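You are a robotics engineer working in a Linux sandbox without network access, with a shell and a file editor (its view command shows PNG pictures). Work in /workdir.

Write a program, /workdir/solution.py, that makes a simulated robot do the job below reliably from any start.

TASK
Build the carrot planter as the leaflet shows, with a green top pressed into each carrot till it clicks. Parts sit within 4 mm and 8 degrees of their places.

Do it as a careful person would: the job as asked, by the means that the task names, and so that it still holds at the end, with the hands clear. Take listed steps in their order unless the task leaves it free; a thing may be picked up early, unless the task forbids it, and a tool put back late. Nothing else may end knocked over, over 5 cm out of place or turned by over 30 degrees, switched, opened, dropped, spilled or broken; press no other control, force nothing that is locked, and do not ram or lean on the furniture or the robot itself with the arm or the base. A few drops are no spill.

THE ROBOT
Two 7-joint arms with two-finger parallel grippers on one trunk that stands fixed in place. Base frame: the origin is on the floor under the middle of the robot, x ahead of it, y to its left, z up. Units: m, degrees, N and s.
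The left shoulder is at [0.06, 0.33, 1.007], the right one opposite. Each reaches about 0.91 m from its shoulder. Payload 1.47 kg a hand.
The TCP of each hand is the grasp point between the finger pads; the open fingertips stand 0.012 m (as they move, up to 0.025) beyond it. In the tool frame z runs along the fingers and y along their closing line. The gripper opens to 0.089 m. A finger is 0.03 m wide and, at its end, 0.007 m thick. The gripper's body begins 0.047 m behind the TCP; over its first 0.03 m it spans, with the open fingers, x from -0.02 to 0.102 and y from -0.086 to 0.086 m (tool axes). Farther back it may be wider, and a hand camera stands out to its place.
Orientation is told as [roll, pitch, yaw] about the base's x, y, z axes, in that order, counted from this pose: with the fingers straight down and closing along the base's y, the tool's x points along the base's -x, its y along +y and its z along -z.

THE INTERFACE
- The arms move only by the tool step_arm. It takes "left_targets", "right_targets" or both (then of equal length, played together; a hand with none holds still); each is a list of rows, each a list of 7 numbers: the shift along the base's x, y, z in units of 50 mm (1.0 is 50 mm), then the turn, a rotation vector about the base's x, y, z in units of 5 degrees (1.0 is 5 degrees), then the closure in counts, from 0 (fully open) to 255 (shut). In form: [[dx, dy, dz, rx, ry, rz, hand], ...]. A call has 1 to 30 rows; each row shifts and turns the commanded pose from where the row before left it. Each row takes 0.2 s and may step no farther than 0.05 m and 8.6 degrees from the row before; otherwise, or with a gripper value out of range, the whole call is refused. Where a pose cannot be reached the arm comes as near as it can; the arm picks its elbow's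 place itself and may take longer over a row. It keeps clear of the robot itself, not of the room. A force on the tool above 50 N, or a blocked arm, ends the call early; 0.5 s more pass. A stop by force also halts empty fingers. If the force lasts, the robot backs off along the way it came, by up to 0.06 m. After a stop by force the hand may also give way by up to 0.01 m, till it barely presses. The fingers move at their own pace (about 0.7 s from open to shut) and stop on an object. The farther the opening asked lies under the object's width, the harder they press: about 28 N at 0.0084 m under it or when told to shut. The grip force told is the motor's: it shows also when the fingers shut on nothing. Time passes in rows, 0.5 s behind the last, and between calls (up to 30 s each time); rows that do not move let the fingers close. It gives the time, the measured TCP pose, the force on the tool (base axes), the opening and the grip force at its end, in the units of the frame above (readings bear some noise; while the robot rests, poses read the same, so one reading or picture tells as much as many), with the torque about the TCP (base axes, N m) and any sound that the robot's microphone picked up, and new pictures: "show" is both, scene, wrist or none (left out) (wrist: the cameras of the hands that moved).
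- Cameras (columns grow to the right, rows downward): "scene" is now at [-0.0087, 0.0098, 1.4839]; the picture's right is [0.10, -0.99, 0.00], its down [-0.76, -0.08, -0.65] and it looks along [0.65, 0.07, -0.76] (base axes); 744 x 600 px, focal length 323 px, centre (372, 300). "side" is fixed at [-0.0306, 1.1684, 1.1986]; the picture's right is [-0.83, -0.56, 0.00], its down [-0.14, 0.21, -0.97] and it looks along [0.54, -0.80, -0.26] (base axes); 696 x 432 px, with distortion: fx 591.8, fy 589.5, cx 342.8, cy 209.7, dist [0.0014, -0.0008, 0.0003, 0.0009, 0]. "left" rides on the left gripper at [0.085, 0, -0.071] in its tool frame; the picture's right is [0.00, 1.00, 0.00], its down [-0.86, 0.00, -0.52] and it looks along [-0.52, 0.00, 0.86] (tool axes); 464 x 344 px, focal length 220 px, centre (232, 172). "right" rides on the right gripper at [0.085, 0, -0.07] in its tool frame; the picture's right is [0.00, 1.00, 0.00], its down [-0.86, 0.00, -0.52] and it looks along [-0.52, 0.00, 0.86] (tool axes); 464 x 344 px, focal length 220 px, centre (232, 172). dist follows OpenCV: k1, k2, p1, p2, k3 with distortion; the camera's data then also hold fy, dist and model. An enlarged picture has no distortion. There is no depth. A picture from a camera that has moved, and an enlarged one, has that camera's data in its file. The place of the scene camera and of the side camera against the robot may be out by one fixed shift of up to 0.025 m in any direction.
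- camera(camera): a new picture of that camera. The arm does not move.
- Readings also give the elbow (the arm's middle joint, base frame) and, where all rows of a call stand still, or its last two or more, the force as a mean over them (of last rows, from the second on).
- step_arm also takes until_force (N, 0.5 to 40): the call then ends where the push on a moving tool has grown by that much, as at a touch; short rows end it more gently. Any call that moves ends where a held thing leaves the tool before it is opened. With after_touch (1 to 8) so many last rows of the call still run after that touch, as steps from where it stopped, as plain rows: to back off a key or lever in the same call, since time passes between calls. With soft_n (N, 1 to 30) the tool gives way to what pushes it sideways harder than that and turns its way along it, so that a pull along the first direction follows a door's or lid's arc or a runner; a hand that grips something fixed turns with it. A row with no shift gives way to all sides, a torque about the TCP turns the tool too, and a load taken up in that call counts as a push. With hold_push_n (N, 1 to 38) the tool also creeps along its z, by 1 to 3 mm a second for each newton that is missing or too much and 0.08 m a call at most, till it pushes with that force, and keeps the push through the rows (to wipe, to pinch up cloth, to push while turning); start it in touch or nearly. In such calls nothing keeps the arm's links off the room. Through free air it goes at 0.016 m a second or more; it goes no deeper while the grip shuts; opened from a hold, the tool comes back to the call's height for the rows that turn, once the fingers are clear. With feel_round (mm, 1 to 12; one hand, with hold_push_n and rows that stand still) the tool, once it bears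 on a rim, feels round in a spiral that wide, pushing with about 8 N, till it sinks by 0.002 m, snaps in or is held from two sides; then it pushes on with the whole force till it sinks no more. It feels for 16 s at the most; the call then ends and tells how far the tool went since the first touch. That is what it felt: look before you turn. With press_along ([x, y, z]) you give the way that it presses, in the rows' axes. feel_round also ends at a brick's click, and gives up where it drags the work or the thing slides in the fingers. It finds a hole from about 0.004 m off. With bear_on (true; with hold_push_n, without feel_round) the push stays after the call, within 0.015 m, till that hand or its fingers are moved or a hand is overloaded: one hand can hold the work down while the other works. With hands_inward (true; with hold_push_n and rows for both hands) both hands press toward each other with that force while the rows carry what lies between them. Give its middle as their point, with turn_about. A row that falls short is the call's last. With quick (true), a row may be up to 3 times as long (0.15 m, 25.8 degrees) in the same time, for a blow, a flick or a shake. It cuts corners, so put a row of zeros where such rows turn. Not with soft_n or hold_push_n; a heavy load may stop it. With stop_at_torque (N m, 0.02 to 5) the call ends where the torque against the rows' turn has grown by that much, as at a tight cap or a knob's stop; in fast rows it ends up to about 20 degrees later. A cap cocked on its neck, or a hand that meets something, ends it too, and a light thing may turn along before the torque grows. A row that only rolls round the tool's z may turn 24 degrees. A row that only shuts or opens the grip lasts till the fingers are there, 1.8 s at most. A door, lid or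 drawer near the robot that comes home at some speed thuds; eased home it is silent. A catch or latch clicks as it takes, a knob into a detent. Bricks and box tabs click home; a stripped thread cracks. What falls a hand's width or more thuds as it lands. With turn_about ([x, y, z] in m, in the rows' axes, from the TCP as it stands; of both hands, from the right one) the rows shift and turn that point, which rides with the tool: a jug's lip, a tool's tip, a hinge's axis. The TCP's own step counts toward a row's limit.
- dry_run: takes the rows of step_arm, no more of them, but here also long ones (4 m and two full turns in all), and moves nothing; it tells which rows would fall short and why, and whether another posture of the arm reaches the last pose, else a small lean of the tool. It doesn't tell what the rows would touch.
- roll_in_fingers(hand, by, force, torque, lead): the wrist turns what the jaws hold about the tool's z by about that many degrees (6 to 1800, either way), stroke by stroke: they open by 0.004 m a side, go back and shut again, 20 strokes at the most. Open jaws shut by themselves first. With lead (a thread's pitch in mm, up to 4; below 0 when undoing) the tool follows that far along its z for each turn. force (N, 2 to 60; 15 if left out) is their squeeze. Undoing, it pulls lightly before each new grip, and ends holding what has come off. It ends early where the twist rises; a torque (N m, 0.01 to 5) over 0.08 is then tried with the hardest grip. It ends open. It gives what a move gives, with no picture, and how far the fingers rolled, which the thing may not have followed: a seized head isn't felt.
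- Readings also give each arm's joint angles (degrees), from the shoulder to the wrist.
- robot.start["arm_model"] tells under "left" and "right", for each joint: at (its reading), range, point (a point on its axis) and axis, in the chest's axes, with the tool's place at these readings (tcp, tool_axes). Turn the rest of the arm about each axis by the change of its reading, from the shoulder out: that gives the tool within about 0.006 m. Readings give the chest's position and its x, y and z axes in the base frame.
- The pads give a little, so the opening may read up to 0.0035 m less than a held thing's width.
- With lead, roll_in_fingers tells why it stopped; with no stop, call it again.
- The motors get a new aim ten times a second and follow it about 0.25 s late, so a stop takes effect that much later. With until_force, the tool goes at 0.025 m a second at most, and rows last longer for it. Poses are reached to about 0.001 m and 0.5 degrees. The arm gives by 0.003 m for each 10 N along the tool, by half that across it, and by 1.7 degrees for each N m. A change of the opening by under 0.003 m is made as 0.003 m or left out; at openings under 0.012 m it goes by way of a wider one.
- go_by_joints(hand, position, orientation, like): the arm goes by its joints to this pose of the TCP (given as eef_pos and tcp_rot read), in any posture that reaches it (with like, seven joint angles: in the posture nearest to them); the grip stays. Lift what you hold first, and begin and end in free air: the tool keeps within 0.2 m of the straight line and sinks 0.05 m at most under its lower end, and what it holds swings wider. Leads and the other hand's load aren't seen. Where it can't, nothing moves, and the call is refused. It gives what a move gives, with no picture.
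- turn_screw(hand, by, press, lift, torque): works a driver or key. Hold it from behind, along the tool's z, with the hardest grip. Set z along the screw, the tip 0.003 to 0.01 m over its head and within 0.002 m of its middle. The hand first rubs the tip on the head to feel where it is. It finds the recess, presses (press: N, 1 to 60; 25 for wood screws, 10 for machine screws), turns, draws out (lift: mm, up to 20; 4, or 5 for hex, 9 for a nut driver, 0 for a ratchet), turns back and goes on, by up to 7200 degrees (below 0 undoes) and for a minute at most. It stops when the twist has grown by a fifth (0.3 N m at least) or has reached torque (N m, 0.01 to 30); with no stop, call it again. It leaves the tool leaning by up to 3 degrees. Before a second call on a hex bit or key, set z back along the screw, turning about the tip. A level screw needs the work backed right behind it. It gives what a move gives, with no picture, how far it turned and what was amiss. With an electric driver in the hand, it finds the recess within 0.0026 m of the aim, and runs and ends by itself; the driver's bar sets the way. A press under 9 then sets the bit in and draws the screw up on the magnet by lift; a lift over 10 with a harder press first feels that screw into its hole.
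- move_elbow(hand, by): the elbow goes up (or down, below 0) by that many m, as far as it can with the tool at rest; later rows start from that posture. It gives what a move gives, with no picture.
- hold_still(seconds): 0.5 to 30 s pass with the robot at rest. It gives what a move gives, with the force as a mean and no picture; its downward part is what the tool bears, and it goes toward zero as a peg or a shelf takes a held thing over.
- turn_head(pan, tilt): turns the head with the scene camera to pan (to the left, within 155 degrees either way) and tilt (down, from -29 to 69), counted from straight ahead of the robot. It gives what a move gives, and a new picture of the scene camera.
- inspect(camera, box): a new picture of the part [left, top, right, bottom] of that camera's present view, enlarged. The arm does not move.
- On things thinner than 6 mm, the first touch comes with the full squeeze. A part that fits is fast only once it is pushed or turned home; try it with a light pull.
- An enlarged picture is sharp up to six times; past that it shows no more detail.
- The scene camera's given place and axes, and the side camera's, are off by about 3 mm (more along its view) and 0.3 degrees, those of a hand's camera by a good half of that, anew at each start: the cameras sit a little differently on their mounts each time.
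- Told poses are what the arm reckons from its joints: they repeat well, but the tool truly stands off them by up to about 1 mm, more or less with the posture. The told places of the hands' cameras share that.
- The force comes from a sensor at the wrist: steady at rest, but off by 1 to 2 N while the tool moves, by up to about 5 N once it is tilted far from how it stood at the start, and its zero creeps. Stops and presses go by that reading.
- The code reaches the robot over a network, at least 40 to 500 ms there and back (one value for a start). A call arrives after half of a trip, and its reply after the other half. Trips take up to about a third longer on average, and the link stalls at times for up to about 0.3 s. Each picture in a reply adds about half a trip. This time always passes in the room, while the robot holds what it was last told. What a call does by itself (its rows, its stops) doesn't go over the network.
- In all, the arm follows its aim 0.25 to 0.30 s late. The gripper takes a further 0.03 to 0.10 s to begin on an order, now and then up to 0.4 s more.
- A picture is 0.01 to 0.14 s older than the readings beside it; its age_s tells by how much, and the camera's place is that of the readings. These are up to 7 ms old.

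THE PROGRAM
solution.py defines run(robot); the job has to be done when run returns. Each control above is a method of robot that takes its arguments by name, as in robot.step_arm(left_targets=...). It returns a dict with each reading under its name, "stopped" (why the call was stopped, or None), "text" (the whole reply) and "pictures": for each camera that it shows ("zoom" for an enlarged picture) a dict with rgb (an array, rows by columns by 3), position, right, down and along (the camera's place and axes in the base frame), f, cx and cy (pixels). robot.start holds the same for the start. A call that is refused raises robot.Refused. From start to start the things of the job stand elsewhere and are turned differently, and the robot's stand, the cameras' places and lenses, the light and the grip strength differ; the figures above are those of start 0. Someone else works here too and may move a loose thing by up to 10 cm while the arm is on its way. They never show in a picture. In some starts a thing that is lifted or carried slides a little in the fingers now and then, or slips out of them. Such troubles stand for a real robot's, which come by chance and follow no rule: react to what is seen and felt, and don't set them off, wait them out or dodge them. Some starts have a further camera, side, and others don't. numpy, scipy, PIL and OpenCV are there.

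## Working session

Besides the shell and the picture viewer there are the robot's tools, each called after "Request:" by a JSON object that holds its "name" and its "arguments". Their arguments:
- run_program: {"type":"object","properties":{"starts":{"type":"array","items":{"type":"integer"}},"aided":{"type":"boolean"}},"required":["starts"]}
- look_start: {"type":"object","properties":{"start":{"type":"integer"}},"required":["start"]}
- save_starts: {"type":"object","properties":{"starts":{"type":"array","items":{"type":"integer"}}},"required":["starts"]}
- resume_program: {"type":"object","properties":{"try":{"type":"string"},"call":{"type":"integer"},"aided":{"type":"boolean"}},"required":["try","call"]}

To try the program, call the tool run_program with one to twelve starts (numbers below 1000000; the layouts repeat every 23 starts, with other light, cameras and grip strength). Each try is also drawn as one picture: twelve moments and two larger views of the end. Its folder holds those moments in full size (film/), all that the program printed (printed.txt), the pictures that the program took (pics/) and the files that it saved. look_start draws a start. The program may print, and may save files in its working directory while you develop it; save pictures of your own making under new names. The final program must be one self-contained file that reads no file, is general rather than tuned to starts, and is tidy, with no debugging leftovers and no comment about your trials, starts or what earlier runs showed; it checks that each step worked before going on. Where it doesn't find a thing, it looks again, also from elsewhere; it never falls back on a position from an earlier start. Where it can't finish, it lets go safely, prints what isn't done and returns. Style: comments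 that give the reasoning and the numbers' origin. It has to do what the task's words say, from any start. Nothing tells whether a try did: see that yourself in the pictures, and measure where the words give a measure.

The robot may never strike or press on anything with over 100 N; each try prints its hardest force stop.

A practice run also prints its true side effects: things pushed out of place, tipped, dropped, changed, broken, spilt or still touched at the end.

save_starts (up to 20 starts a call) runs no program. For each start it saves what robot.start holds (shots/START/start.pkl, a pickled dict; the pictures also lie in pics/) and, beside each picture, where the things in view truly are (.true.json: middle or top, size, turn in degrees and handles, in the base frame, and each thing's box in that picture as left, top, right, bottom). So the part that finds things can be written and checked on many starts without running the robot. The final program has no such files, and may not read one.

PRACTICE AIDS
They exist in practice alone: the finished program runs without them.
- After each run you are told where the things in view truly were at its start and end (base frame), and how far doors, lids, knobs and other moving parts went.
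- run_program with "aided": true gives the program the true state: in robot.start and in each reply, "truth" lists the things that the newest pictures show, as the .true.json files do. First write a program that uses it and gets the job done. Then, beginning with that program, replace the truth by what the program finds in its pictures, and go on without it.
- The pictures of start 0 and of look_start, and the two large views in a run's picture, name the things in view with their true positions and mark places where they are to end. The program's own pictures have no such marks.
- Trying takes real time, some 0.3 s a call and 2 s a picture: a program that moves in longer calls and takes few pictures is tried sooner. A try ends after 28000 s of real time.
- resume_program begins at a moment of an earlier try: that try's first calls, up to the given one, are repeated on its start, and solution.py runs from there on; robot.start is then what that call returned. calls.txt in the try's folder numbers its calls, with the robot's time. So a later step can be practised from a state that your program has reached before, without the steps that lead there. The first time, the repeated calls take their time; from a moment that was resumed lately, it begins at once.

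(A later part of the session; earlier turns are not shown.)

```bash
cd /workdir && sed -n 471,930p solution.py
```

```text
        points, normals = surface(pieces, 6000)
        self.points = evenly(points, 40)
        # Patches of the surface: their middles, their normals scaled by their areas, and their colours.
        samples = np.column_stack([points, 5 * normals, 1000 * paint(*points.T)])[paint(*points.T) >= 0]
        patches, labels = kmeans2(samples, evenly(samples, 140), minit="matrix")
        middles, normals, areas = patches[:, :3], patches[:, 3:6] / 5, 160 * np.bincount(labels) / len(labels)
        self.skin = middles - 0.5 * normals, normals * areas[:, None]
        self.coats = np.round(patches[:, 6] / 1000).astype(int)

    def at(self, middle, R):
        return pose(middle - R @ self.middle, R)


def panel_kind(name, half, rests):
    """A white board, 6 by 54 mm in section, whose edges are chamfered by 1.5 mm at the top and the foot."""
    rims = [rectangle(0, 0, 3 - cut, half - cut, z) for cut, z in ((1.2, 0), (0, 1.5), (0, 52.5), (1.2, 54))]
    faces = [(np.array([(3 * x, y, z) for y, z in ((-half, 1.5), (half, 1.5), (half, 52.5), (-half, 52.5))]), x * EX)
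             for x in (-1, 1)]
    return Kind(name, [white], [box((-3, 3), (-half, half), (0, 54))], [np.vstack(rims)], faces, HALF_TURNS, rests)


def soil_kind():
    solids = [box((-29, 29), (-111.1, 111.1), (0, 8)), box((-14, 14), (-129, 129), (0, 8))]
    side = np.array([(14, -129), (14, -111.1), (29, -111.1), (29, 111.1), (14, 111.1), (14, 129)])
    lines = [(line, facing) for z, facing in ((0, -EZ), (8, EZ))
             for line in [np.column_stack([np.vstack([side, -side]), np.full(12, z)])]
             + [circle(0, y, 14.75, z, 24) for y in HOLE_YS]]
    return Kind("soil board", [brown], solids, [corners(s) for s in solids], lines, HALF_TURNS, [UPRIGHT, FLAT],
                lambda x, y, z: -1 * (np.hypot(x, y - HOLE_YS[:, None]).min(0) < 15))


def carrot_kind():
    heights, radii = np.transpose(CARROT_PROFILE)
    solids = [block(z * EZ, (0, 0, 2), np.interp(z, heights, radii)) for z in (5, 13, 22, 32, 43, 55, 68, 82)]
    solids.append(block(93 * EZ, (4.5, 4.5, 0), 7))
    crown = [(circle(0, 0, radius, 100), EZ) for radius in (3.8, radii[-1])]
    return Kind("carrot", [orange], solids, [turned(CARROT_PROFILE)], crown, [], [rot(EY, 85), UPRIGHT, rot(EY, 180)])


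def top_kind():
    side = np.array([(0, 13), (5.3, 13), (9.2, 20), (13.2, 30), (15.4, 39), (16, 45), (15.3, 49), (13.6, 50.6),
                     (11.5, 49.7), (8.5, 46.3), (5.4, 41.5), (0, 28)])
    middle = np.array([(5.3, 13), (5.4, 41.5), (4.3, 50), (2.7, 56), (1.2, 59.3), (0, 60)])
    leaves = [side, side * (-1, 1), np.vstack([middle, middle * (-1, 1)])]
    pieces = [turned([(0, 2.6), (1, 3.5), (10, 3.5)]), turned([(10, 7), (13, 7)])] + [slab(leaf, 4) for leaf in leaves]
    solids = [rod(3.5 * EZ, 10 * EZ, 3.5), block(11.5 * EZ, (5, 5, 0), 1.8), box((-4, 4), (-4.5, 4.5), (13, 60))]
    solids += [block((0, 7.6 * y, 32.5), (2, 2.6, 16.5), 2, rot(EX, -17 * y)) for y in (-1, 1)]
    return Kind("top", [green], solids, pieces, [], HALF_TURNS[2:], [rot(EY, 93), UPRIGHT, rot(EX, 74)])


def sign_kind():
    solids = [box((-5, 5), (-5, 5), (0, 86)), box((-5, 5), (-36, 36), (85, 127))]
    faces = [(np.array([(5 * x, y, z) for y, z in ((-33, 88), (33, 88), (33, 124), (-33, 124))]), x * EX)
             for x in (-1, 1)]
    return Kind("sign", [wooden, black], solids, [corners(s) for s in solids], faces, HALF_TURNS[2:], [FLAT, UPRIGHT],
                lambda x, y, z: (np.abs(y) < 33) & (np.abs(z - 106) < 18))


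HALF_TURNS = [rot(axis, 180) for axis in np.eye(3)]
UPRIGHT, FLAT = np.eye(3), rot(EY, 90)
CARROT_PROFILE = [(0, 2.3), (1.2, 3.2), (8, 5), (17, 6.95), (25, 8.45), (35, 10.05), (45, 11.4), (55, 12.55),
                  (65, 13.4), (75, 14.05), (83, 14.4), (88, 14.5), (92, 14.1), (95, 13.35), (98, 11.9), (100, 9.9)]
SIDE_PANEL = panel_kind("side panel", 116, [UPRIGHT, FLAT])
END_PANEL = panel_kind("end panel", 19.4, [UPRIGHT, FLAT, rot(EX, 30), rot(EX, 60), rot(EX, 90)])
SOIL, CARROT, TOP, SIGN = soil_kind(), carrot_kind(), top_kind(), sign_kind()

# Where the parts belong, in the leaflet's order. A carrot's tip ends 8 mm down a hole of the base.
PLACES = {SIDE_PANEL: [pose((x, MIDDLE_Y, BASE_Z)) for x in (26, -26)],
          END_PANEL: [pose((0, MIDDLE_Y + y, BASE_Z), rot(EZ, 90)) for y in (-123, 123)],
          SOIL: [pose((0, MIDDLE_Y, BASE_Z + 54))],
          CARROT: [pose((0, MIDDLE_Y + y, 8)) for y in HOLE_YS],
          TOP: [pose((0, MIDDLE_Y + y, 98)) for y in HOLE_YS],
          SIGN: [pose((0, SOCKET_Y, BASE_Z))]}
# The slots of the racks. They are looked at first, and count only if the pictures show the part there.
SLOTS = {SIDE_PANEL: [(-92, 0, 0), (-138, 0, 0)], END_PANEL: [(-130, 250, 0), (-130, 330, 0)],
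         SOIL: [(-202.3, 0, 12)], SIGN: [(45, -290, 0)]}


class Kit(Shape):
    """The fixtures together with the planter's base, which stands loosely on the mat at the pose `planter`."""

    def __init__(self):
        super().__init__([], [], [])
        self.planter = np.eye(4)
        self.move_planter(np.eye(4))

    def move_planter(self, T):
        """Gives the base a new pose. The places go along."""
        for place in itertools.chain(*PLACES.values()):
            place[:] = T @ inv(self.planter) @ place
        self.planter, self.marks = T, np.concatenate([FIXTURES.marks, BASE.marks_at(T)])
        self.solids = np.concatenate([FIXTURES.solids, placed(T, BASE.solids)])


KIT = Kit()


# ----------------------------------------------------------------------------------------------------------
# Seeing: shapes are laid over the edges in the pictures
# ----------------------------------------------------------------------------------------------------------

def spread(shift, degrees):
    """Covariance of a pose correction, from its standard deviations."""
    return np.diag(np.concatenate([np.ones(3) * shift, np.ones(3) * np.radians(degrees)]) ** 2)


class View:
    """A picture with its camera's pose (x right, y down, z ahead) and the solids of room and robot."""

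    def __init__(self, picture, T, cover, balance=1.0):
        self.rgb = cv2.GaussianBlur(np.asarray(picture["rgb"] * balance, np.float32), (0, 0), 0.8) + 1
        self.f, self.centre = picture["f"], np.array([picture["cx"], picture["cy"]])
        self.size = np.array(self.rgb.shape[1::-1])
        self.T, self.cover = T, cover

    @property
    def eye(self):
        return self.T[:3, 3]

    def project(self, points):
        """Pixels of the points, and how many pixels a millimetre makes at each."""
        local = (points - self.eye) @ self.T[:3, :3]
        scale = self.f / np.maximum(local[..., 2], 1.0)
        return self.centre + local[..., :2] * scale[..., None], scale

    def sparse(self):
        """Every other pixel: colours, rays, and how far each gets to room or robot, table, mat and wood."""
        pixels = grid(*[np.arange(1, size, 2) for size in self.size])
        rays = unit((pixels.reshape(-1, 2) - self.centre) / self.f @ self.T[:3, :2].T + self.T[:3, 2])
        groups = [self.cover] + np.split(KIT.solids, [1, 2])
        return self.sample(pixels), rays, [first_hit(self.eye, rays, group) for group in groups]

    def holds(self, pixels):
        return np.all((pixels > 4) & (pixels < self.size - 4), -1)

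    def shows(self, points, solids):
        return self.holds(self.project(points)[0]) & ~hidden(points, self.eye, np.concatenate([solids, self.cover]))

    def sample(self, grid):
        """Colours at a grid of pixel places, red first. Pixel centres lie at the halves."""
        colours = cv2.remap(self.rgb, (grid - 0.5).astype(np.float32), None, cv2.INTER_LINEAR,
                            borderMode=cv2.BORDER_REPLICATE)
        return np.moveaxis(colours, -1, 0)


def outlines(view, shape, T):
    """For each convex piece, the corners on its outline and their pixels."""
    for piece in shape.pieces:
        points = apply(T, piece)
        pixels = view.project(points)[0]
        order = cv2.convexHull(pixels.astype(np.float32), returnPoints=False)[:, 0]
        yield points[order], pixels[order]


def expected_edges(view, shape, T, solids):
    """Points where the view should show an edge of the shape, the edges' normals, and which are outline."""
    marks = shape.marks_at(T)
    marks = marks[np.sum(unit(view.eye - marks[:, 0]) * marks[:, 2], 1) > 0.2]
    points, tangents = [marks[:, 0]], [marks[:, 1]]
    loops = list(outlines(view, shape, T))
    for loop, pixels in loops:
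        lengths = np.linalg.norm(np.roll(pixels, -1, 0) - pixels, axis=1) + 1e-9
        ends = np.cumsum(lengths)
        arc = np.arange(2, ends[-1], max(4, 1.2 * view.project(loop)[1].mean(), ends[-1] / 240))
        i = np.searchsorted(ends, arc)
        sides = (np.roll(loop, -1, 0) - loop)[i]
        along = loop[i] + sides * (1 - (ends[i] - arc) / lengths[i])[:, None]
        outer, spots = np.ones(len(i), bool), view.project(along)[0]
        for _, other in loops:
            if other is not pixels:
                normals = unit((np.roll(other, -1, 0) - other)[:, ::-1] * (1, -1))
                outer &= (spots @ normals.T - np.sum(other * normals, 1)).max(1) > 1.5
        points.append(along[outer])
        tangents.append(unit(sides[outer]))
    points, tangents = np.vstack(points), np.vstack(tangents)
    seen = np.flatnonzero(view.shows(points, solids))
    seen = seen[::len(seen) // 700 + 1]
    direction = view.project(points[seen] + 0.1 * tangents[seen])[0] - view.project(points[seen])[0]
    return points[seen], unit(direction[:, ::-1] * (1, -1)), seen >= len(marks)


def found_edges(view, pixels, normals, reach, colour, coloured):
    """The strongest colour steps across each expected edge: their offsets in pixels and strengths (0 to 1).

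    `coloured` tells, from 0 to 1, how far a step has to lead out of the given colour in order to count.
    """
    offsets = np.arange(-reach - 4, reach + 4.1, 0.5)
    grid = pixels[:, None] + offsets[:, None] * normals[:, None]
    sideways = (normals[:, ::-1] * (1, -1))[:, None]
    profile = sum(view.sample(grid + k * sideways) for k in (-1.5, 0, 1.5)) / 3
    step = np.linalg.norm(np.roll(profile, -2, 2) - np.roll(profile, 2, 2), axis=0)
    grain = 3 + 1.5 * np.percentile(step, 30)
    before, after = np.roll(step, 1, 1), np.roll(step, -1, 1)
    strength = ((step >= before) & (step > after)) * np.maximum(0, 1 - grain / (step + 1e-6))
    if np.any(coloured):
        member = colour(*profile)
        inside = np.maximum(np.roll(member, 4, 1), np.roll(member, 8, 1))
        outside = np.minimum(np.roll(member, -4, 1), np.roll(member, -8, 1))
        strength *= 1 - coloured[:, None] * (1 - ramp(inside - outside, 0, 0.6))
    strength[:, np.abs(offsets) > reach] = 0
    exact = offsets + 0.25 * (before - after) / np.minimum(before - 2 * step + after, -1e-3)
    best = np.argsort(-strength, 1)[:, :int(3 + reach / 8)]
    return np.take_along_axis(exact, best, 1), np.take_along_axis(strength, best, 1)


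def fit(shape, T, views, solids, prior, pivot=None, doubt=None, rounds=3):
    """Moves a shape from T until its edges lie on those in the views.

    `prior` is the covariance of the correction about `pivot`, and `doubt` how widely to search, if that is
    less. Since a neighbouring edge is easily taken for the right one, many first guesses are followed and
    the one that explains the most edges wins. Returns the pose, its covariance, and the share of the
    expected edges that were found.
    """
    pivot = apply(T, shape.middle) if pivot is None else pivot
    doubt = prior if doubt is None else doubt
    stiffness, total, share, covariance = inv(prior), np.zeros(6), 0.0, prior
    # Orange and green stand out against everything; white is also the leaflet's colour.
    trust = {CARROT: 1.0, TOP: 1.0, SIDE_PANEL: 0.4, END_PANEL: 0.4}.get(shape, 0.0)
    for _ in range(rounds):
        spots, slopes, offsets, strengths, noise = [], [], [], [], []
        for view in views:
            points, normals, outline = expected_edges(view, shape, T, solids)
            if len(points) < 6:
                continue
            pixels, scale = view.project(points)
            depthwise = -np.sum(normals * (pixels - view.centre), 1) / view.f
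            shift = scale[:, None] * np.column_stack([normals, depthwise]) @ view.T[:3, :3].T
            slope = np.hstack([shift, np.cross(points - pivot, shift)])
            reach = int(np.clip(4 + 3 * np.sqrt(np.sum(slope @ doubt * slope, 1)).mean(), 5, 72))
            offset, strength = found_edges(view, pixels, normals, reach, trust and shape.colours[0], trust * outline)
            padding = ((0, 0), (0, 12 - offset.shape[1]))
            spots.append(points)
            slopes.append(slope)
            offsets.append(np.pad(offset, padding))
            strengths.append(np.pad(strength, padding))
            noise.append(np.hypot(0.7, 0.2 * scale))
        if not slopes:
            return T, covariance, 0.0
        slope, offset, strength, noise = map(np.concatenate, (slopes, offsets, strengths, noise))
        used = max(1, np.count_nonzero(strength.any(0)))
        offset, strength = offset[:, :used], strength[:, :used]
        play = np.sqrt(np.sum(slope @ doubt * slope, 1))
        count = int(np.clip(8 * np.mean(play / noise), 4, 80))
        steps = np.random.default_rng(0).normal(size=(count, 6)) @ np.linalg.cholesky(doubt).T
        steps[0] = 0
        for narrowing in (0.7, 0.5, 0.35, 0.25, 0.15, 0.08, 0.03, 0, 0):
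            width = np.hypot(narrowing * play, noise)
            miss = offset - (steps @ slope.T)[..., None]
            match = strength / (1 + (miss / width[:, None]) ** 2 / 3) ** 2
            nearest = match.argmax(2)[..., None]
            miss, match = (np.take_along_axis(a, nearest, 2)[..., 0] for a in (miss, match))
            # Neighbouring points err together, so each counts for a third of a measurement.
            weight = match / width ** 2 / 3
            normal = (slope.T * weight[:, None]) @ slope + stiffness
            pull = (weight * miss) @ slope - (total + steps) @ stiffness
            steps += np.linalg.solve(normal, pull[..., None])[..., 0]
        best = np.argmax(match.sum(1) - 0.5 * np.sum((total + steps) @ stiffness * (total + steps), 1))
        T = pose(pivot) @ nudge(steps[best]) @ pose(-pivot) @ T
        pivot, total = pivot + steps[best, :3], total + steps[best]
        covariance, share = inv(normal[best]), np.mean(match[best] > 0.2)
        doubt = doubt / (25 if share > 0.6 else 3) + covariance
    _, y, z = apply(inv(T), np.vstack(spots)).T
    if shape is SIGN:
        # The sign's board looks the same either way up, so half of the share goes to the stem. Wood grain passes
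        # for up to a fifth of its edges; a stem that is out of sight is rated a little above that.
        stem = match[best, z < 80] > 0.2
        share = (share + (stem.sum() + 3) / (len(stem) + 10)) / 2
    if shape is SIDE_PANEL:
        # Its long edges fit anywhere along its length, so half of the share goes to the ends, unless they are hidden.
        ends = match[best, np.abs(y) > 113.5] > 0.2
        share = (share + (ends.sum() + 10 * share) / (len(ends) + 10)) / 2
    return T, covariance, share


def fit_lengthwise(kind, T, views, solids, prior, pivot=None, doubt=None):
    """The pose and share of a fit. A side panel is also tried farther along, beyond the reach of a single fit."""
    T, _, share = fit(kind, T, views, solids, prior, pivot, doubt)
    if kind is SIDE_PANEL and share < 0.85:
        slid, _, slid_share = max((fit(kind, T @ pose(y * EY), views, solids, spread(2.5, 1))
                                   for y in range(-63, 64, 7)), key=lambda result: result[2])
        # A post's edge may pass for the end of a panel in its groove, so only a clear gain counts.
        if slid_share > share + 0.08:
            return slid, slid_share
    return T, share


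class Calibration:
    """Where the robot stands in the kit's frame and how its cameras sit, as one Kalman filter.

    The starting errors are the stated ones: up to 25 mm for the scene camera, about 2 mm for the hands'.
    """

    def __init__(self):
        # Only the mat's height is taken as known; the kit is searched for all around this point.
        self.base = inv(pose((650, 60, 748)))
        self.mounts = {camera: np.eye(4) for camera in CAMERAS}
        sizes = [spread((200, 200, 3), (0.03, 0.03, 20)), spread(12, 0.4), spread(2, 0.2), spread(2, 0.2)]
        self.covariance = np.diag(np.concatenate([np.diag(size) for size in sizes]))
        self.wood = {camera: WOOD[None] for camera in CAMERAS}

    def balance(self, camera):
        """The gains that give the kit's wood its usual colour, leaving out what was overexposed."""
        seen = self.wood[camera]
        return WOOD / np.median(seen[seen[:, 0] <= max(250, np.percentile(seen[:, 0], 15))], 0)

    def learn_colour(self, camera, view, solids):
        spots = np.vstack([RANDOM.uniform((x - a, y - b, z), (x + a, y + b, z), (int(a * b / 30), 3))
                           for x, y, a, b, z in BLOCKS])
        colours, before = view.sample(view.project(spots)[0][None])[:, 0].T, self.balance(camera)
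        self.wood[camera] = np.vstack([self.wood[camera], colours[view.shows(spots, solids)] / before])
        view.rgb *= self.balance(camera) / before

    def camera_pose(self, camera, picture):
        told = pose(1000 * np.array(picture["position"]), axes(picture["along"], picture["right"]))
        return self.base @ told @ self.mounts[camera]

    def register(self, camera, view, solids, learn=False, doubt=None):
        """Corrects the view's pose by the kit's edges in it and returns the share of them that was found.

        With `learn` the filter takes the correction in.
        """
        effect = np.zeros((6, 24))
        effect[:, :6] = np.eye(6)
        effect[:3, 3:6] = np.cross(np.eye(3), view.eye).T
        i = 6 + 6 * CAMERAS.index(camera)
        effect[:, i:i + 6] = np.kron(np.eye(2), view.T[:3, :3])
        # An arm stands off its told pose by up to 1 mm, differently in each posture.
        prior = effect @ self.covariance @ effect.T + (spread(0.3, 0.03) if camera == "scene" else spread(0.5, 0.08))
        seen, covariance, share = fit(KIT, np.eye(4), [view], solids, prior, view.eye, doubt, 4 if learn else 2)
        if share > 0.5:
            corrected = inv(seen) @ view.T
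            change = np.concatenate([corrected[:3, 3] - view.eye, Rotation.from_matrix(seen[:3, :3].T).as_rotvec()])
            view.T = corrected
            if learn:
                self.learn_colour(camera, view, solids)
                gain = self.covariance @ effect.T @ inv(prior)
                self.covariance = self.covariance - gain @ (prior - covariance) @ gain.T
                steps = (gain @ change).reshape(4, 6)
                self.base = nudge(steps[0]) @ self.base
                for name, step in zip(CAMERAS, steps[1:]):
                    self.mounts[name] = self.mounts[name] @ nudge(step)
        return share


def grid(xs, ys):
    return np.stack(np.meshgrid(xs, ys), -1)


def find_mat(view):
    """The kit's rough pose, from the pattern that the bluish mat makes among the wood."""
    plane = np.pad(grid(np.arange(-600, 500, 4.0), np.arange(-900, 900, 4.0)), ((0, 0), (0, 0), (0, 1)))
    r, _, b = view.sample(view.project(plane)[0])
    bluish = np.clip(6 * (b - r) / (b + r + 10) + 0.3, -1, 1)
    bluish *= view.shows(plane.reshape(-1, 3), ROOM[:0]).reshape(bluish.shape)
    window, results = plane[90:-90, 55:-70], []
    for yaw in range(-25, 26):
        local = window.reshape(-1, 3) @ rot(EZ, yaw)
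        mat, table = (np.all(np.abs(local[:, :2] - s[:2, 3]) < s[:2, 4], 1) for s in (MAT, TABLE))
        mat[mat] = ~hidden(local[mat], view.eye @ rot(EZ, yaw), KIT.solids)
        pattern = (2.0 * mat - table).reshape(window.shape[:2])
        scores = cv2.matchTemplate(bluish.astype(np.float32), pattern.astype(np.float32), cv2.TM_CCORR_NORMED)
        row, column = np.unravel_index(scores.argmax(), scores.shape)
        results.append((pose(plane[row, column] - window[0, 0], rot(EZ, yaw)), scores.max()))
    return max(results, key=lambda result: result[1])[0]


def find_leaflet(view):
    """The leaflet's pose behind the mat: about where the picture is paler inside its rim than outside."""
    sheets = [apply(LEAN, [(0, y * (210 + out), z) for y, z in ((-1, 200), (-1, 5 - out), (1, 5 - out), (1, 200))])
              for out in (-5, 5)]
    rims = np.array([np.linspace(sheet[:-1], sheet[1:], 25).reshape(-1, 3) for sheet in sheets])
    spots = np.pad(grid(np.arange(80, 190, 3), np.arange(-150, 150, 3)), ((0, 0), (0, 0), (0, 1))).reshape(-1, 3)
    results = []
    for yaw in range(-15, 16):
        r, _, b = view.sample(view.project(spots[:, None] + TABLE_Z * EZ + rims.reshape(-1, 3) @ rot(EZ, -yaw))[0])
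        scores = np.clip(np.subtract(*np.split(b / r, 2, 1)), 0, 0.15).mean(1)
        results.append((pose(spots[scores.argmax()] + TABLE_Z * EZ, rot(EZ, yaw)), scores.max()))
    rough = max(results, key=lambda result: result[1])[0]
    return fit(LEAFLET, rough, [view], KIT.solids, spread((7, 7, 0.01), (0.01, 0.01, 1.5)), rough[:3, 3])[0]


def colour_weight(colour, colours, behind):
    """What each pixel says for (up to 1) or against (down to -1) a thing of some colour.

    `behind` numbers what the pixel would show otherwise: room or robot, table, mat, wood, then other parts.
    The colour counts for nothing before the first of these, nor before whatever mostly has it anyway.
    """
    member, telling = colour(*colours), 1
    usual = np.bincount(behind.ravel(), member.ravel(), 3) / np.maximum(np.bincount(behind.ravel(), None, 3), 1)
    usual[0] = 1
    if colour is black:
        # Shadows on the mat are black too. The sign's lettering belongs to its face, and from afar makes it grey.
        member, usual[2], telling = cv2.morphologyEx(member, cv2.MORPH_CLOSE, np.ones((5, 5))), 1, wooden(*colours)
    if colour is white:
        # White in deep shade takes on the colour of the wood around it.
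        telling = 1 - shade(*colours)
    return member * ramp(usual[behind], 0.6, 0.25) - (1 - member) * telling


class Evidence:
    """What the colours in some views say for or against a kind of part at any pose, given the other parts."""

    def __init__(self, kind, views, others):
        self.kind, self.maps, spots = kind, [], [np.zeros((0, 4))]
        for view in views:
            colours, rays, depths = view.sparse
            depths = np.array(depths + [first_hit(view.eye, rays, solids) for solids in others])
            behind, depth = depths.argmin(0), depths.min(0)
            # The mat's rim is as brown as the table, and below the table's edge is its white frame.
            height = view.eye[2] + depth * rays[:, 2] + 0.5
            behind = np.where(height < TABLE_Z, 0, behind - (behind == 2) * (height < 0)).reshape(colours[0].shape)
            weights = np.array([colour_weight(colour, colours, behind) for colour in kind.colours])
            stress = 1
            if kind in (CARROT, TOP):
                # Where two carrots or tops touch, the rim of their patch tells more than its inside.
                inside = cv2.GaussianBlur(kind.colours[0](*colours), (0, 0), 1.5 * view.f / np.median(depth))
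                stress = 1.6 - 1.2 * inside * (weights > 0)
            self.maps.append((view, np.float32([weights, weights * stress]), depth.reshape(behind.shape)))
            for coat, weight in enumerate(weights):
                sure = np.flatnonzero(cv2.erode(weight, np.ones((3, 3))) > 0.3)
                sure = sure[RANDOM.random(len(sure)) < (depth[sure] / view.f) ** 2]
                points = view.eye + rays[sure] * (depth[sure] - RANDOM.exponential(25, len(sure)))[:, None]
                spots.append(np.column_stack([points, np.full(len(sure), coat)]))
        self.spots = np.vstack(spots)

    def votes(self, points, coats, normals=None, rim=False):
        """The evidence at each point, summed over the views that have it in sight, and the most it could be."""
        total, most = np.zeros((2, *points.shape[:-1]))
        for view, weights, depth in self.maps:
            pixels, toward = view.project(points)[0], view.eye - points
            seen = view.holds(pixels)
            if seen.any():
                distance = np.sqrt(np.einsum("...i,...i", toward, toward))
                column, row = np.moveaxis(np.clip(pixels, 0, view.size - 2).astype(int) // 2, -1, 0)
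                seen &= distance < depth[row, column] + 3
                if normals is not None:
                    seen = seen * np.maximum(np.einsum("...i,...i", normals, toward), 0) / distance
                total, most = total + seen * weights[int(rim), coats, row, column], most + seen
        return total, most

    def weigh(self, poses, rim=False):
        """The same for the part at each pose, summed over its surface."""
        points, normals = (rows @ poses[..., :3, :3].swapaxes(-1, -2) for rows in self.kind.skin)
        if white in self.kind.colours:
            # A face that looks down or to the back wall takes on the table's colour.
            normals *= (normals @ (4 * EZ - EX) > 0)[..., None]
        return np.sum(self.votes(points + poses[..., None, :3, 3], self.kind.coats, normals, rim), -1)

    def score(self, poses, leniency):
        """The evidence, less a price for reaching into the table or hovering above it.

        Rough guesses need some `leniency`, or they would lose against those that are out of sight.
        """
        points = self.kind.points @ poses[..., :3, :3].swapaxes(-1, -2) + poses[..., None, :3, 3]
        lowest = np.min(points[..., 2] - ground(points), -1)
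        total, most = self.weigh(poses, True)
        return total + leniency * most - np.where(lowest < 0, -2 * lowest, 0.15 * lowest)

    def distinct(self, poses, scores, count):
```

```bash
cd /workdir && sed -n 931,1380p solution.py
```

```text
        """The best poses, without those whose two ends lie close to a better one's."""
        poses = poses[np.argsort(-scores)[:4 * count]]
        ends = np.hstack([poses[:, :3, 3], poses[:, :3, 3] + poses[:, :3, :3] @ (2 * self.kind.middle)])
        return poses[~np.tril(cdist(ends, ends) < 12, -1).any(1)][:count]

    def guesses(self):
        """A few likely poses: random ones at coloured spots, bettered by ever smaller random steps.

        The spots around them are used up, so that another call looks elsewhere.
        """
        kind, count = self.kind, 2500
        if len(self.spots) < 5:
            return []
        R = rot(EZ, RANDOM.uniform(0, 360, count)) @ RANDOM.choice(kind.rests, count)
        points, coats = self.spots[:, :3], self.spots[:, 3].astype(int)
        odds = 2 ** self.votes(points, coats)[0].clip(max=2)
        chosen = RANDOM.choice(len(odds), count, p=odds / odds.sum())
        centres = np.array([kind.skin[0][kind.coats == coat].mean(0) for coat in range(len(kind.colours))])
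        poses = pose(points[chosen], R) @ pose(-centres[coats[chosen]])
        scores = self.score(poses, 0.8)
        for count, size in zip(np.geomspace(120, 16, 16).astype(int), np.geomspace(9, 1, 16)):
            poses = self.distinct(poses, scores, count)
            steps = RANDOM.normal(size=(len(poses) * 12, 2, 3)) * size * RANDOM.random((len(poses) * 12, 2, 1))
            steps[::12] = 0
            turns = Rotation.from_rotvec(steps[:, 1] * 2 / min(kind.radius, 60)).as_matrix()
            poses = poses[:, None] @ kind.at(kind.middle + steps[:, 0], turns).reshape(-1, 12, 4, 4)
            scores = self.score(poses, 0.09 * size)
            poses, scores = poses[np.arange(len(poses)), scores.argmax(1)], scores.max(1)
        poses = self.distinct(poses, scores, 6)
        self.spots = self.spots[cdist(points, np.vstack([apply(T, centres) for T in poses])).min(1) > 35]
        return poses


def ground(points, margin=0):
    """The height of mat or table under the points, with the mat taken to be wider by a margin."""
    return np.where(np.all(np.abs(points[..., :2] - MAT[:2, 3]) < MAT[:2, 4] + margin, -1), 0, TABLE_Z)


def bedded(T):
    """The pose near T in which a top lies flat on the ground."""
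    flat = TOP.at(apply(T, TOP.middle), spin(2, np.arctan2(T[1, 2], T[0, 2])) @ TOP.rests[0])
    points = apply(flat, TOP.corners)
    return raised(flat, np.max(ground(points) - points[:, 2]))


def search(kind, views, others, hints):
    """The pose of a part of this kind that is none of the others (given by their solids), or None.

    The `hints` are tried first. Both the edges and the colours have to agree; of the sign's two colours only
    one stands out at a time. Before the leaflet no colour stands out, so a hint also holds if nearly all of its
    edges are found and the colours say little against it.
    """
    evidence, solids = Evidence(kind, views, others), np.concatenate([KIT.solids, *others])
    results, prior = [], spread((6, 6, 3), 10)
    # On the table's wood the sign's edges are faint, and only they tell on which side of the board the stem is.
    least, turns = (0.48, [np.eye(4), pose(212 * EZ, rot(EX, 180))]) if kind is SIGN else (0.55, [np.eye(4)])
    for guesses in itertools.chain([hints], (evidence.guesses() for _ in range(4))):
        for guess, turn in itertools.product(guesses, turns):
            rough, _, share = fit(kind, guess @ turn, views, solids, prior, doubt=spread(2, 120 / kind.radius))
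            if share > 0.35:
                T, share = fit_lengthwise(kind, rough, views, solids, prior, doubt=spread(kind.radius / 30, 1))
                (total, most), points = evidence.weigh(T), apply(T, kind.points)
                # No part is sunk into the table, or is in the very place of another.
                if np.max(ground(points, -3) - points[:, 2]) > 7 or np.mean(depths(points, solids) > -1.5) > 0.85:
                    continue
                if (share > least and total > max(5 / share, 0.25 * most / len(kind.colours))
                        or guesses is hints and share > 0.85 and total > 5 - 0.2 * most):
                    results.append((share if kind is SIGN else total * share, share, T))
        if results:
            break
    else:
        return None
    _, share, T = max(results, key=lambda result: result[0])
    if kind is TOP:
        # Its soft outline tells little about a top's slope. If it fits nearly as well lying flat, then it does.
        flat, _, flat_share = fit(kind, bedded(T), views, solids, spread((3, 3, 0.2), (0.3, 0.3, 5)))
        return flat if flat_share > share - 0.085 else T
    return T


# ----------------------------------------------------------------------------------------------------------
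# Moving and looking
# ----------------------------------------------------------------------------------------------------------

class Setback(Exception):
    """Something went wrong that a fresh look and another try may mend."""


class Refusal(Setback):
    """The robot has refused a call, and nothing has moved."""


class Part:
    """One part: its pose T (None while unknown), and its place in the planter once it is built in.

    A `doubtful` pose only says where to look first. `tries` lists the hand and the pinch of each attempt since the
    part came to lie where it does.
    """

    def __init__(self, kind, T):
        self.kind, self.T, self.place = kind, T, None
        self.tries, self.shoves, self.clicked, self.doubtful = [], 0, False, True

    @property
    def solids(self):
        return placed(self.T, self.kind.solids)

    @property
    def middle(self):
        return apply(self.T, self.kind.middle)


class Rig:
    """The robot among the parts. All poses that go in and out are in the kit's frame."""

    def __init__(self, robot, parts):
        self.robot, self.readings, self.parts = robot, robot.start, parts
        self.calibration, self.room = Calibration(), ROOM
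        # What the hands were last told, in the base frame: rows count from there and not from where they are.
        self.aims, self.closure = {hand: self.told(hand) for hand in HANDS}, dict.fromkeys(HANDS, 0)
        # For a hand that holds a part: the part, and its pose in the tool's frame.
        self.held = {}
        self.snapped, self.lenses = False, dict(robot.start["pictures"])

    def call(self, control, **arguments):
        try:
            reply = getattr(self.robot, control)(**arguments)
        except self.robot.Refused as refusal:
            raise Refusal(f"{control} was refused: {refusal}") from None
        if "left_eef_pos" in reply:
            self.readings = reply
            self.snapped |= any(sound in reply["text"].partition("heard:")[2] for sound in ("snap", "click"))
            for hand, (part, seat) in self.held.items():
                part.T = self.tool(hand) @ seat
                if self.opening(hand) < EMPTY or "left the tool" in (reply["stopped"] or ""):
                    self.held, self.aims, part.T = {}, {side: self.told(side) for side in HANDS}, None
                    # Any grasp may slip, so none is barred for it; the tries still count toward varying the next.
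                    part.tries = [(side, None) for side, _ in part.tries]
                    raise Setback(f"the {part.kind.name} has left the fingers")
        return reply

    def told(self, hand):
        R = Rotation.from_euler("xyz", self.readings[hand + "_tcp_rot"], degrees=True).as_matrix() @ FINGERS_DOWN
        return pose(1000 * np.array(self.readings[hand + "_eef_pos"]), R)

    def tool(self, hand):
        return self.calibration.base @ self.told(hand)

    def aim(self, hand):
        return self.calibration.base @ self.aims[hand]

    def joints(self, hand):
        return np.array(self.readings[hand + "_joint angles"], float)

    def opening(self, hand):
        return 1000 * self.readings[hand + "_opening"]

    def force(self, hand):
        return self.calibration.base[:3, :3] @ self.readings[hand + "_ft_force"]

    def frames(self, hand, joints):
        return self.calibration.base @ link_frames(hand, joints)

    def body(self, hand, joints=None):
        """The solids of an arm with its hand, as it stands or at the given joint angles."""
        frames = self.frames(hand, self.joints(hand) if joints is None else joints)
        return np.concatenate([arm_solids(hand, frames), placed(self.calibration.base, COLUMN[hand]),
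                               placed(self.tool(hand) if joints is None else frames[4],
                                      hand_solids(self.opening(hand)))])

    def occupant(self, place):
        return next((part for part in self.parts if part.place is place), None)

    def others(self, *left_out):
        return [part.solids for part in self.parts if part.T is not None and part not in left_out]

    def scenery(self, *left_out):
        """All solids but the arms and the given parts."""
        return np.concatenate([KIT.solids, self.room, placed(self.calibration.base, TRUNK), *self.others(*left_out)])

    def clearance(self, hand, joints, obstacles, carried=None):
        """How far the arm, and the solids that it carries, stay from the obstacles and from the arm itself."""
        frames = self.frames(hand, joints)
        links = arm_solids(hand, frames)
        column = np.broadcast_to(placed(self.calibration.base, COLUMN[hand]), links[:, :1].shape)
        inner = placed(inv(frames[4]), np.concatenate([column, links[:, :7]], 1))
        least = np.minimum(gaps(links, obstacles, 50) - 10, gaps(inner, hand_solids(60), 40))
        if carried is not None:
            least = np.minimum(least, gaps(placed(frames[4], carried), obstacles, 30))
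        return least

    def posture(self, hand, way, obstacles, near):
        """The cheapest joint angles for a row of tool poses that are to be passed in straight lines, and the cost."""
        chain, cost = [], 0.0
        for T in way:
            family = postures(hand, inv(self.calibration.base) @ T)
            if not len(family):
                return None, np.inf
            if chain:
                jumps = np.linalg.norm(chain[-1][:, None] - family, axis=2)
                cost = cost + np.where(jumps.min(1) > 60, np.inf, (jumps.min(1) / 30) ** 2)
                chain.append(family[jumps.argmin(1)])
            else:
                chain.append(evenly(family, 50))
        chain = np.array(chain)
        spare = np.minimum(chain - JOINT_LOW, JOINT_HIGH - chain).min(0)
        obstacles = np.concatenate([obstacles, self.body(OTHER[hand], np.append(REST, 0))])
        clear = self.clearance(hand, chain.reshape(-1, 7), obstacles).reshape(len(way), -1).min(0)
        cost += 3 * np.sum(ramp(spare, 22, 0) ** 2, 1) + np.where(clear < 5, np.inf, 4 * ramp(clear, 35, 5))
        cost += np.linalg.norm(chain[0] - near, axis=1) / 120
        # A high elbow stays off the table, and one on its own side out of the scene camera's view.
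        _, outward, up = ((link_frames(hand, chain[0])[1][:, :3, 3] - SHOULDER[hand]) * np.sign(SHOULDER[hand])).T
        cost += 2 * ramp(up, 150, -100) + 2 * ramp(outward, -50, -220)
        # To bend the wrist backward, the arm has to pass close by a singular posture.
        cost += 2 * ramp(chain[0, :, 5], 25, 5)
        return chain[:, cost.argmin()], cost.min()

    def route(self, hand, goal):
        """Joint angles to pass on the way to the goal: the shortest free path through ever more random stops."""
        part, seat = self.held.get(hand, (None, None))
        obstacles = np.concatenate([self.scenery(part), self.body(OTHER[hand])])
        carried = np.concatenate([hand_solids(self.opening(hand))] + ([placed(seat, part.kind.solids)] if part else []))
        middle = np.append(apply(seat, part.kind.middle) if part else np.zeros(3), 1)
        ends = np.array([self.joints(hand), goal])
        at_ends, tools = self.clearance(hand, ends, obstacles, carried), self.frames(hand, ends)[4]
        if at_ends[1] < 1:
            return None

        def free(joints):
            # The ends may be tight; away from them the margin grows.
            margin = np.min(at_ends - 2 + 0.5 * np.abs(joints[:, None] - ends).max(2), 1).clip(max=berth)
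            # A part is carried low and well clear of the table's edge, so that it comes to no harm if it should slip.
            x, y, z, _ = (self.frames(hand, np.vstack([ends, joints]))[4] @ middle).T
            low = ((x > min(10 * berth - 350, x[:2].min() - 12)) & (np.abs(y) < 600) & (z < z[:2].max() + 110))[2:]
            return (self.clearance(hand, joints, obstacles, carried) >= margin) & (low | (part is None))

        def stop(scatter):
            share = np.clip(RANDOM.uniform(-0.2, 1.2), 0, 1)
            joints = ends[0] + share * (ends[1] - ends[0]) + RANDOM.normal(0, scatter, 7)
            T = self.frames(hand, joints)[4]
            T[:3, 3] = (tools[0] + share * (tools[1] - tools[0]))[:3, 3] + RANDOM.normal(0, 2 * scatter, 3)
            family = postures(hand, inv(self.calibration.base) @ raised(T, RANDOM.uniform(0, 100 + 2 * scatter)))
            return family[np.argsort(np.linalg.norm(family - joints, axis=1))[:1]]

        # The berth that is given to things and to the table's edge is wide at first, and shrinks if need be.
        stops, passable = ends, {}
        for berth, scatter in itertools.product((22, 17, 12), (3, 10, 20, 35, 50, 70)):
            lengths = np.linalg.norm(stops[:, None] - stops, axis=2)
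            lengths += 25 + lengths ** 2 / 500
            while len(passable) < 8 * len(stops):
                for (i, j), verdict in passable.items():
                    lengths[i, j] = lengths[j, i] = lengths[i, j] * verdict
                previous, path = dijkstra(lengths, indices=1, return_predecessors=True)[1], [0]
                while previous[path[-1]] >= 0:
                    path.append(previous[path[-1]])
                if len(path) == 1:
                    break
                for i, j in itertools.pairwise(path):
                    if (i, j) not in passable:
                        line = np.linspace(stops[i], stops[j], int(np.abs(stops[i] - stops[j]).max() / 2) + 3)
                        passable[i, j] = free(line[2::6]).all() and free(line).all()
                    if not passable[i, j]:
                        break
                else:
                    return stops[path[1:]]
            more = np.vstack([ends] + [stop(scatter) for _ in range(40)])
            stops = np.vstack([stops, more[2:][free(more)[2:]]])
        return None

    def swing(self, hand, goal):
        """Goes straight in the joints.

        go_by_joints refuses a stretch that bulges, sinks or tilts its load too much, or else takes a detour that
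        is blind to the room. So the way is cut up until each stretch is well within those limits.
        """
        start = self.joints(hand)
        tools = link_frames(hand, np.linspace(start, goal, 9))[4]
        points, reply = tools[:, :3, 3], None
        turn = sum(difference(A, B)[1] for A, B in itertools.pairwise(tools))
        if (max(turn, *np.abs(goal - start)) < 85 and points[:, 2].min() > points[::8, 2].min() - 35
                and np.linalg.norm(points - np.linspace(points[0], points[-1], 9), axis=1).max() < 150):
            euler = Rotation.from_matrix(tools[-1, :3, :3] @ FINGERS_DOWN).as_euler("xyz", degrees=True)
            try:
                reply = self.call("go_by_joints", hand=hand, position=(points[-1] / 1000).tolist(),
                                  orientation=euler.tolist(), like=goal.tolist())
            except Refusal:
                if np.abs(goal - start).max() < 8:
                    raise
        if reply is None:
            self.swing(hand, start + RANDOM.uniform(0.4, 0.6) * (goal - start))
            self.swing(hand, goal)
        elif reply["stopped"]:
            self.aims[hand] = self.told(hand)
            raise Setback(f"the {hand} arm was stopped: {reply['stopped']}")
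        else:
            self.aims[hand] = tools[-1]

    def follow(self, hand, goal):
        """Goes to the joint angles through free air, if there is a way."""
        path = self.route(hand, goal) if np.abs(goal - self.joints(hand)).max() > 0.3 else []
        for joints in [] if path is None else path:
            self.swing(hand, joints)
        return path is not None

    def travel(self, hand, goal):
        """The same, with the other arm making way if it has to."""
        if not (self.follow(hand, goal) or self.rest(OTHER[hand]) and self.follow(hand, goal)):
            raise Setback(f"the {hand} arm finds no free way")

    def rest(self, hand):
        """Folds an arm up over its shoulder, out of the other's way and of the scene camera's view."""
        if np.abs(self.joints(hand)[:6] - REST).max() < 8:
            return True
        rolls = sorted((-90, 0, 90), key=lambda roll: abs(roll - self.joints(hand)[6]))
        return any(self.follow(hand, np.append(REST, roll)) for roll in rolls)

    def make_room(self, hand, chain):
        """Takes the other arm away if it stands near any of the postures that this one is about to take."""
        if self.clearance(hand, chain, self.body(OTHER[hand]), hand_solids(FULL_OPENING)).min() < 29:
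            self.rest(OTHER[hand])

    def glide(self, hand, T, pace=20.0, **options):
        """Moves the tool straight to T, by `pace` in each row of 0.2 s. Tells whether it got there unstopped."""
        start, end = self.aims[hand], inv(self.calibration.base) @ T
        shift = end[:3, 3] - start[:3, 3]
        turn = Rotation.from_matrix(end[:3, :3] @ start[:3, :3].T).as_rotvec(degrees=True)
        count = min(30, int(max(np.linalg.norm(shift) / pace, np.linalg.norm(turn) / min(pace, 6))) + 1)
        # The robot rounds each row to 0.1 mm, which must not add up.
        steps = np.diff(np.round(np.linspace(0, shift, count + 1), 1), axis=0)
        rows = [[*(step / 50).tolist(), *(turn / count / 5).tolist(), self.closure[hand]] for step in steps]
        stopped = self.call("step_arm", **{hand + "_targets": rows}, **options)["stopped"]
        if stopped:
            share = np.clip((self.told(hand) - start)[:3, 3] @ shift / (shift @ shift + 1e-6), 0, 1)
            end = pose(start[:3, 3] + share * shift, self.told(hand)[:3, :3] if turn @ turn > 1 else end[:3, :3])
        self.aims[hand] = end
        return not stopped

    def lower(self, hand, by, pace, **options):
        return self.glide(hand, raised(self.aim(hand), -by), pace, **options)

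    def trim(self, hand, T, points):
        """Brings some points of the tool's frame right over or under the spots that the pose T gives them.

        The arm only moves in steps of about 1 mm and half a degree, but a mix of both moves the points finer.
        """
        turns = Rotation.from_rotvec(list(itertools.product((0, -0.5, 0.5, -1, 1), repeat=3)), degrees=True)
        for _ in range(3):
            now, goal, aim = self.told(hand), inv(self.calibration.base) @ T, self.aims[hand]
            misses = apply(goal, points) - now[:3, 3] - points @ now[:3, :3].T @ turns.inv().as_matrix()
            shifts = np.round(misses.mean(1))
            slants = np.degrees((turns * Rotation.from_matrix(now[:3, :3] @ goal[:3, :3].T)).magnitude())
            costs = np.linalg.norm((misses - shifts[:, None]) * (1, 1, 0.3), axis=2).max(1) + 0.15 * slants
            best = costs.argmin()
            if costs[0] < costs[best] + 0.15 and not shifts[0, :2].any():
                break
            aim = pose(aim[:3, 3] + shifts[best], turns[best].as_matrix() @ aim[:3, :3])
            self.glide(hand, self.calibration.base @ aim)

    def jaws(self, hand, opening):
        self.closure[hand] = int(round(255 * np.clip(1 - opening / FULL_OPENING, 0, 1)))
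        self.call("step_arm", **{hand + "_targets": [[0] * 6 + [self.closure[hand]]]})

    def view(self, camera, picture):
        return View(picture, self.calibration.camera_pose(camera, picture),
                    np.concatenate([self.room, *map(self.body, HANDS)]), self.calibration.balance(camera))

    def outlook(self, camera):
        """A view from where the camera is now, good for its geometry only: the picture in it is an old one."""
        view = self.view(camera, self.lenses[camera])
        if camera in HANDS:
            view.T = self.tool(camera) @ CAMERA_ON_HAND @ self.calibration.mounts[camera]
        return view

    def photograph(self, camera, points=None, learn=False):
        """A new view, registered on the kit; enlarged about the points, if any are given."""
        if points is None:
            picture = self.call("camera", camera=camera)["pictures"][camera]
        else:
            outlook = self.outlook(camera)
            pixels, scale = outlook.project(points)
            # Some of the surroundings come along, for their edges tell where the camera is.
            margin = 35 * np.median(scale)
            low, high = np.clip([pixels.min(0) - margin, pixels.max(0) + margin], 0, outlook.size)
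            half = outlook.size / 2 * max(1 / 6, *((high - low) / outlook.size))
            centre = np.clip((low + high) / 2, half, outlook.size - half)
            corners = np.round([*(centre - half), *(centre + half)]).astype(int).tolist()
            picture = self.call("inspect", camera=camera, box=corners)["pictures"]["zoom"]
        view = self.view(camera, picture)
        self.calibration.register(camera, view, self.scenery(), learn)
        return view

    def aim_camera(self, hand, points, distance, dislike, left_out=()):
        """Brings a hand's camera to where it sees the points, from a direction with little `dislike`."""
        turns = grid(np.arange(0, 360, 12), np.arange(5, 76, 10)).reshape(-1, 2)
        R = rot(EZ, turns[:, 0]) @ rot(EY, turns[:, 1])
        target, outward, scenery = points.mean(0), R[:, :, 2], self.scenery(*left_out)
        obstacles = np.concatenate([scenery, self.body(OTHER[hand])])
        blocked = np.mean([first_hit(point, outward, obstacles) < distance for point in points], 0)
        # The points are to show above the picture's middle, since the fingers cover its lower part.
        R = R[:, None] @ rot(EZ, np.arange(0, 360, 30)) @ rot(EX, 180 - 12)
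        tools = (pose(target + distance * outward[:, None], R) @ inv(CAMERA_ON_HAND)).reshape(-1, 4, 4)
        costs = np.repeat(dislike(outward) + 12 * blocked, R.shape[1]) + RANDOM.random(len(tools))
        costs += 20 * ramp(stretch(hand, inv(self.calibration.base) @ tools), 560, 660) + 20 * (tools[:, 2, 2] > 0.2)
        # Arms that have to cross seldom find a way.
        apart = (tools - self.tool(OTHER[hand]))[:, 1] @ (0, 0, -150, 1) * np.sign(SHOULDER[hand][1])
        costs += 6 * ramp(apart, 100, -50)
        obstacles, order = np.concatenate([self.scenery(), self.body(OTHER[hand])]), np.argsort(costs)[:500]
        order = order[gaps(placed(tools[order], hand_solids(FULL_OPENING)), obstacles, 40) > 35]
        options = []
        for i in order[:30]:
            chain, cost = self.posture(hand, [tools[i]], obstacles, self.joints(hand))
            if cost < np.inf:
                options.append((cost + costs[i], chain[0]))
        for _ in range(3):
            if not options:
                break
            joints = min(options, key=lambda option: option[0])[1]
            if self.follow(hand, joints):
                return True
            options = [option for option in options if np.linalg.norm(option[1] - joints) > 50]
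        return False


# ----------------------------------------------------------------------------------------------------------
# Finding the kit and the parts
# ----------------------------------------------------------------------------------------------------------

# Spots on the table for each hand to look at, and from where: every corner is seen from two sides.
VANTAGES = {"left": [((-60, 110, 30), (-0.4, 0.1, 1)), ((90, 320, 20), (-0.1, -0.3, 1)),
                     ((40, 400, 20), (-0.1, 0.6, 1)), ((-130, 340, 20), (-0.3, 0.3, 1))],
            "right": [((-20, -70, 30), (-0.2, -0.2, 1)), ((50, -270, 30), (-0.1, 0.55, 1)),
                      ((50, -320, 30), (-0.1, -0.45, 1)), ((-120, -320, 20), (-0.3, 0, 1))]}


def find_kit(rig):
    """Fixes the kit's frame from the scene camera, turning the head until it shows the mat; then the leaflet."""
    KIT.move_planter(np.eye(4))
    for pan, tilt in ((0, 50), (-20, 50), (20, 50), (0, 35), (-10, 60), (10, 42)):
        rig.calibration = Calibration()
        picture = rig.lenses["scene"] = rig.call("turn_head", pan=pan, tilt=tilt)["pictures"]["scene"]
        rig.calibration.base = inv(find_mat(rig.view("scene", picture))) @ rig.calibration.base
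        if rig.calibration.register("scene", rig.view("scene", picture), rig.scenery(), True, spread(7, 0.6)) > 0.65:
            break
    else:
        raise Setback("the kit isn't seen")
    for hand in HANDS:
        rig.photograph(hand, learn=True)
    # While the arms get out of the view, the leaflet is taken to stand all along the mat's far edge.
    rig.room = np.concatenate([ROOM] + [placed(pose((88, y, TABLE_Z)), LEAFLET.solids) for y in (-150, 150)])
    for hand in HANDS:
```

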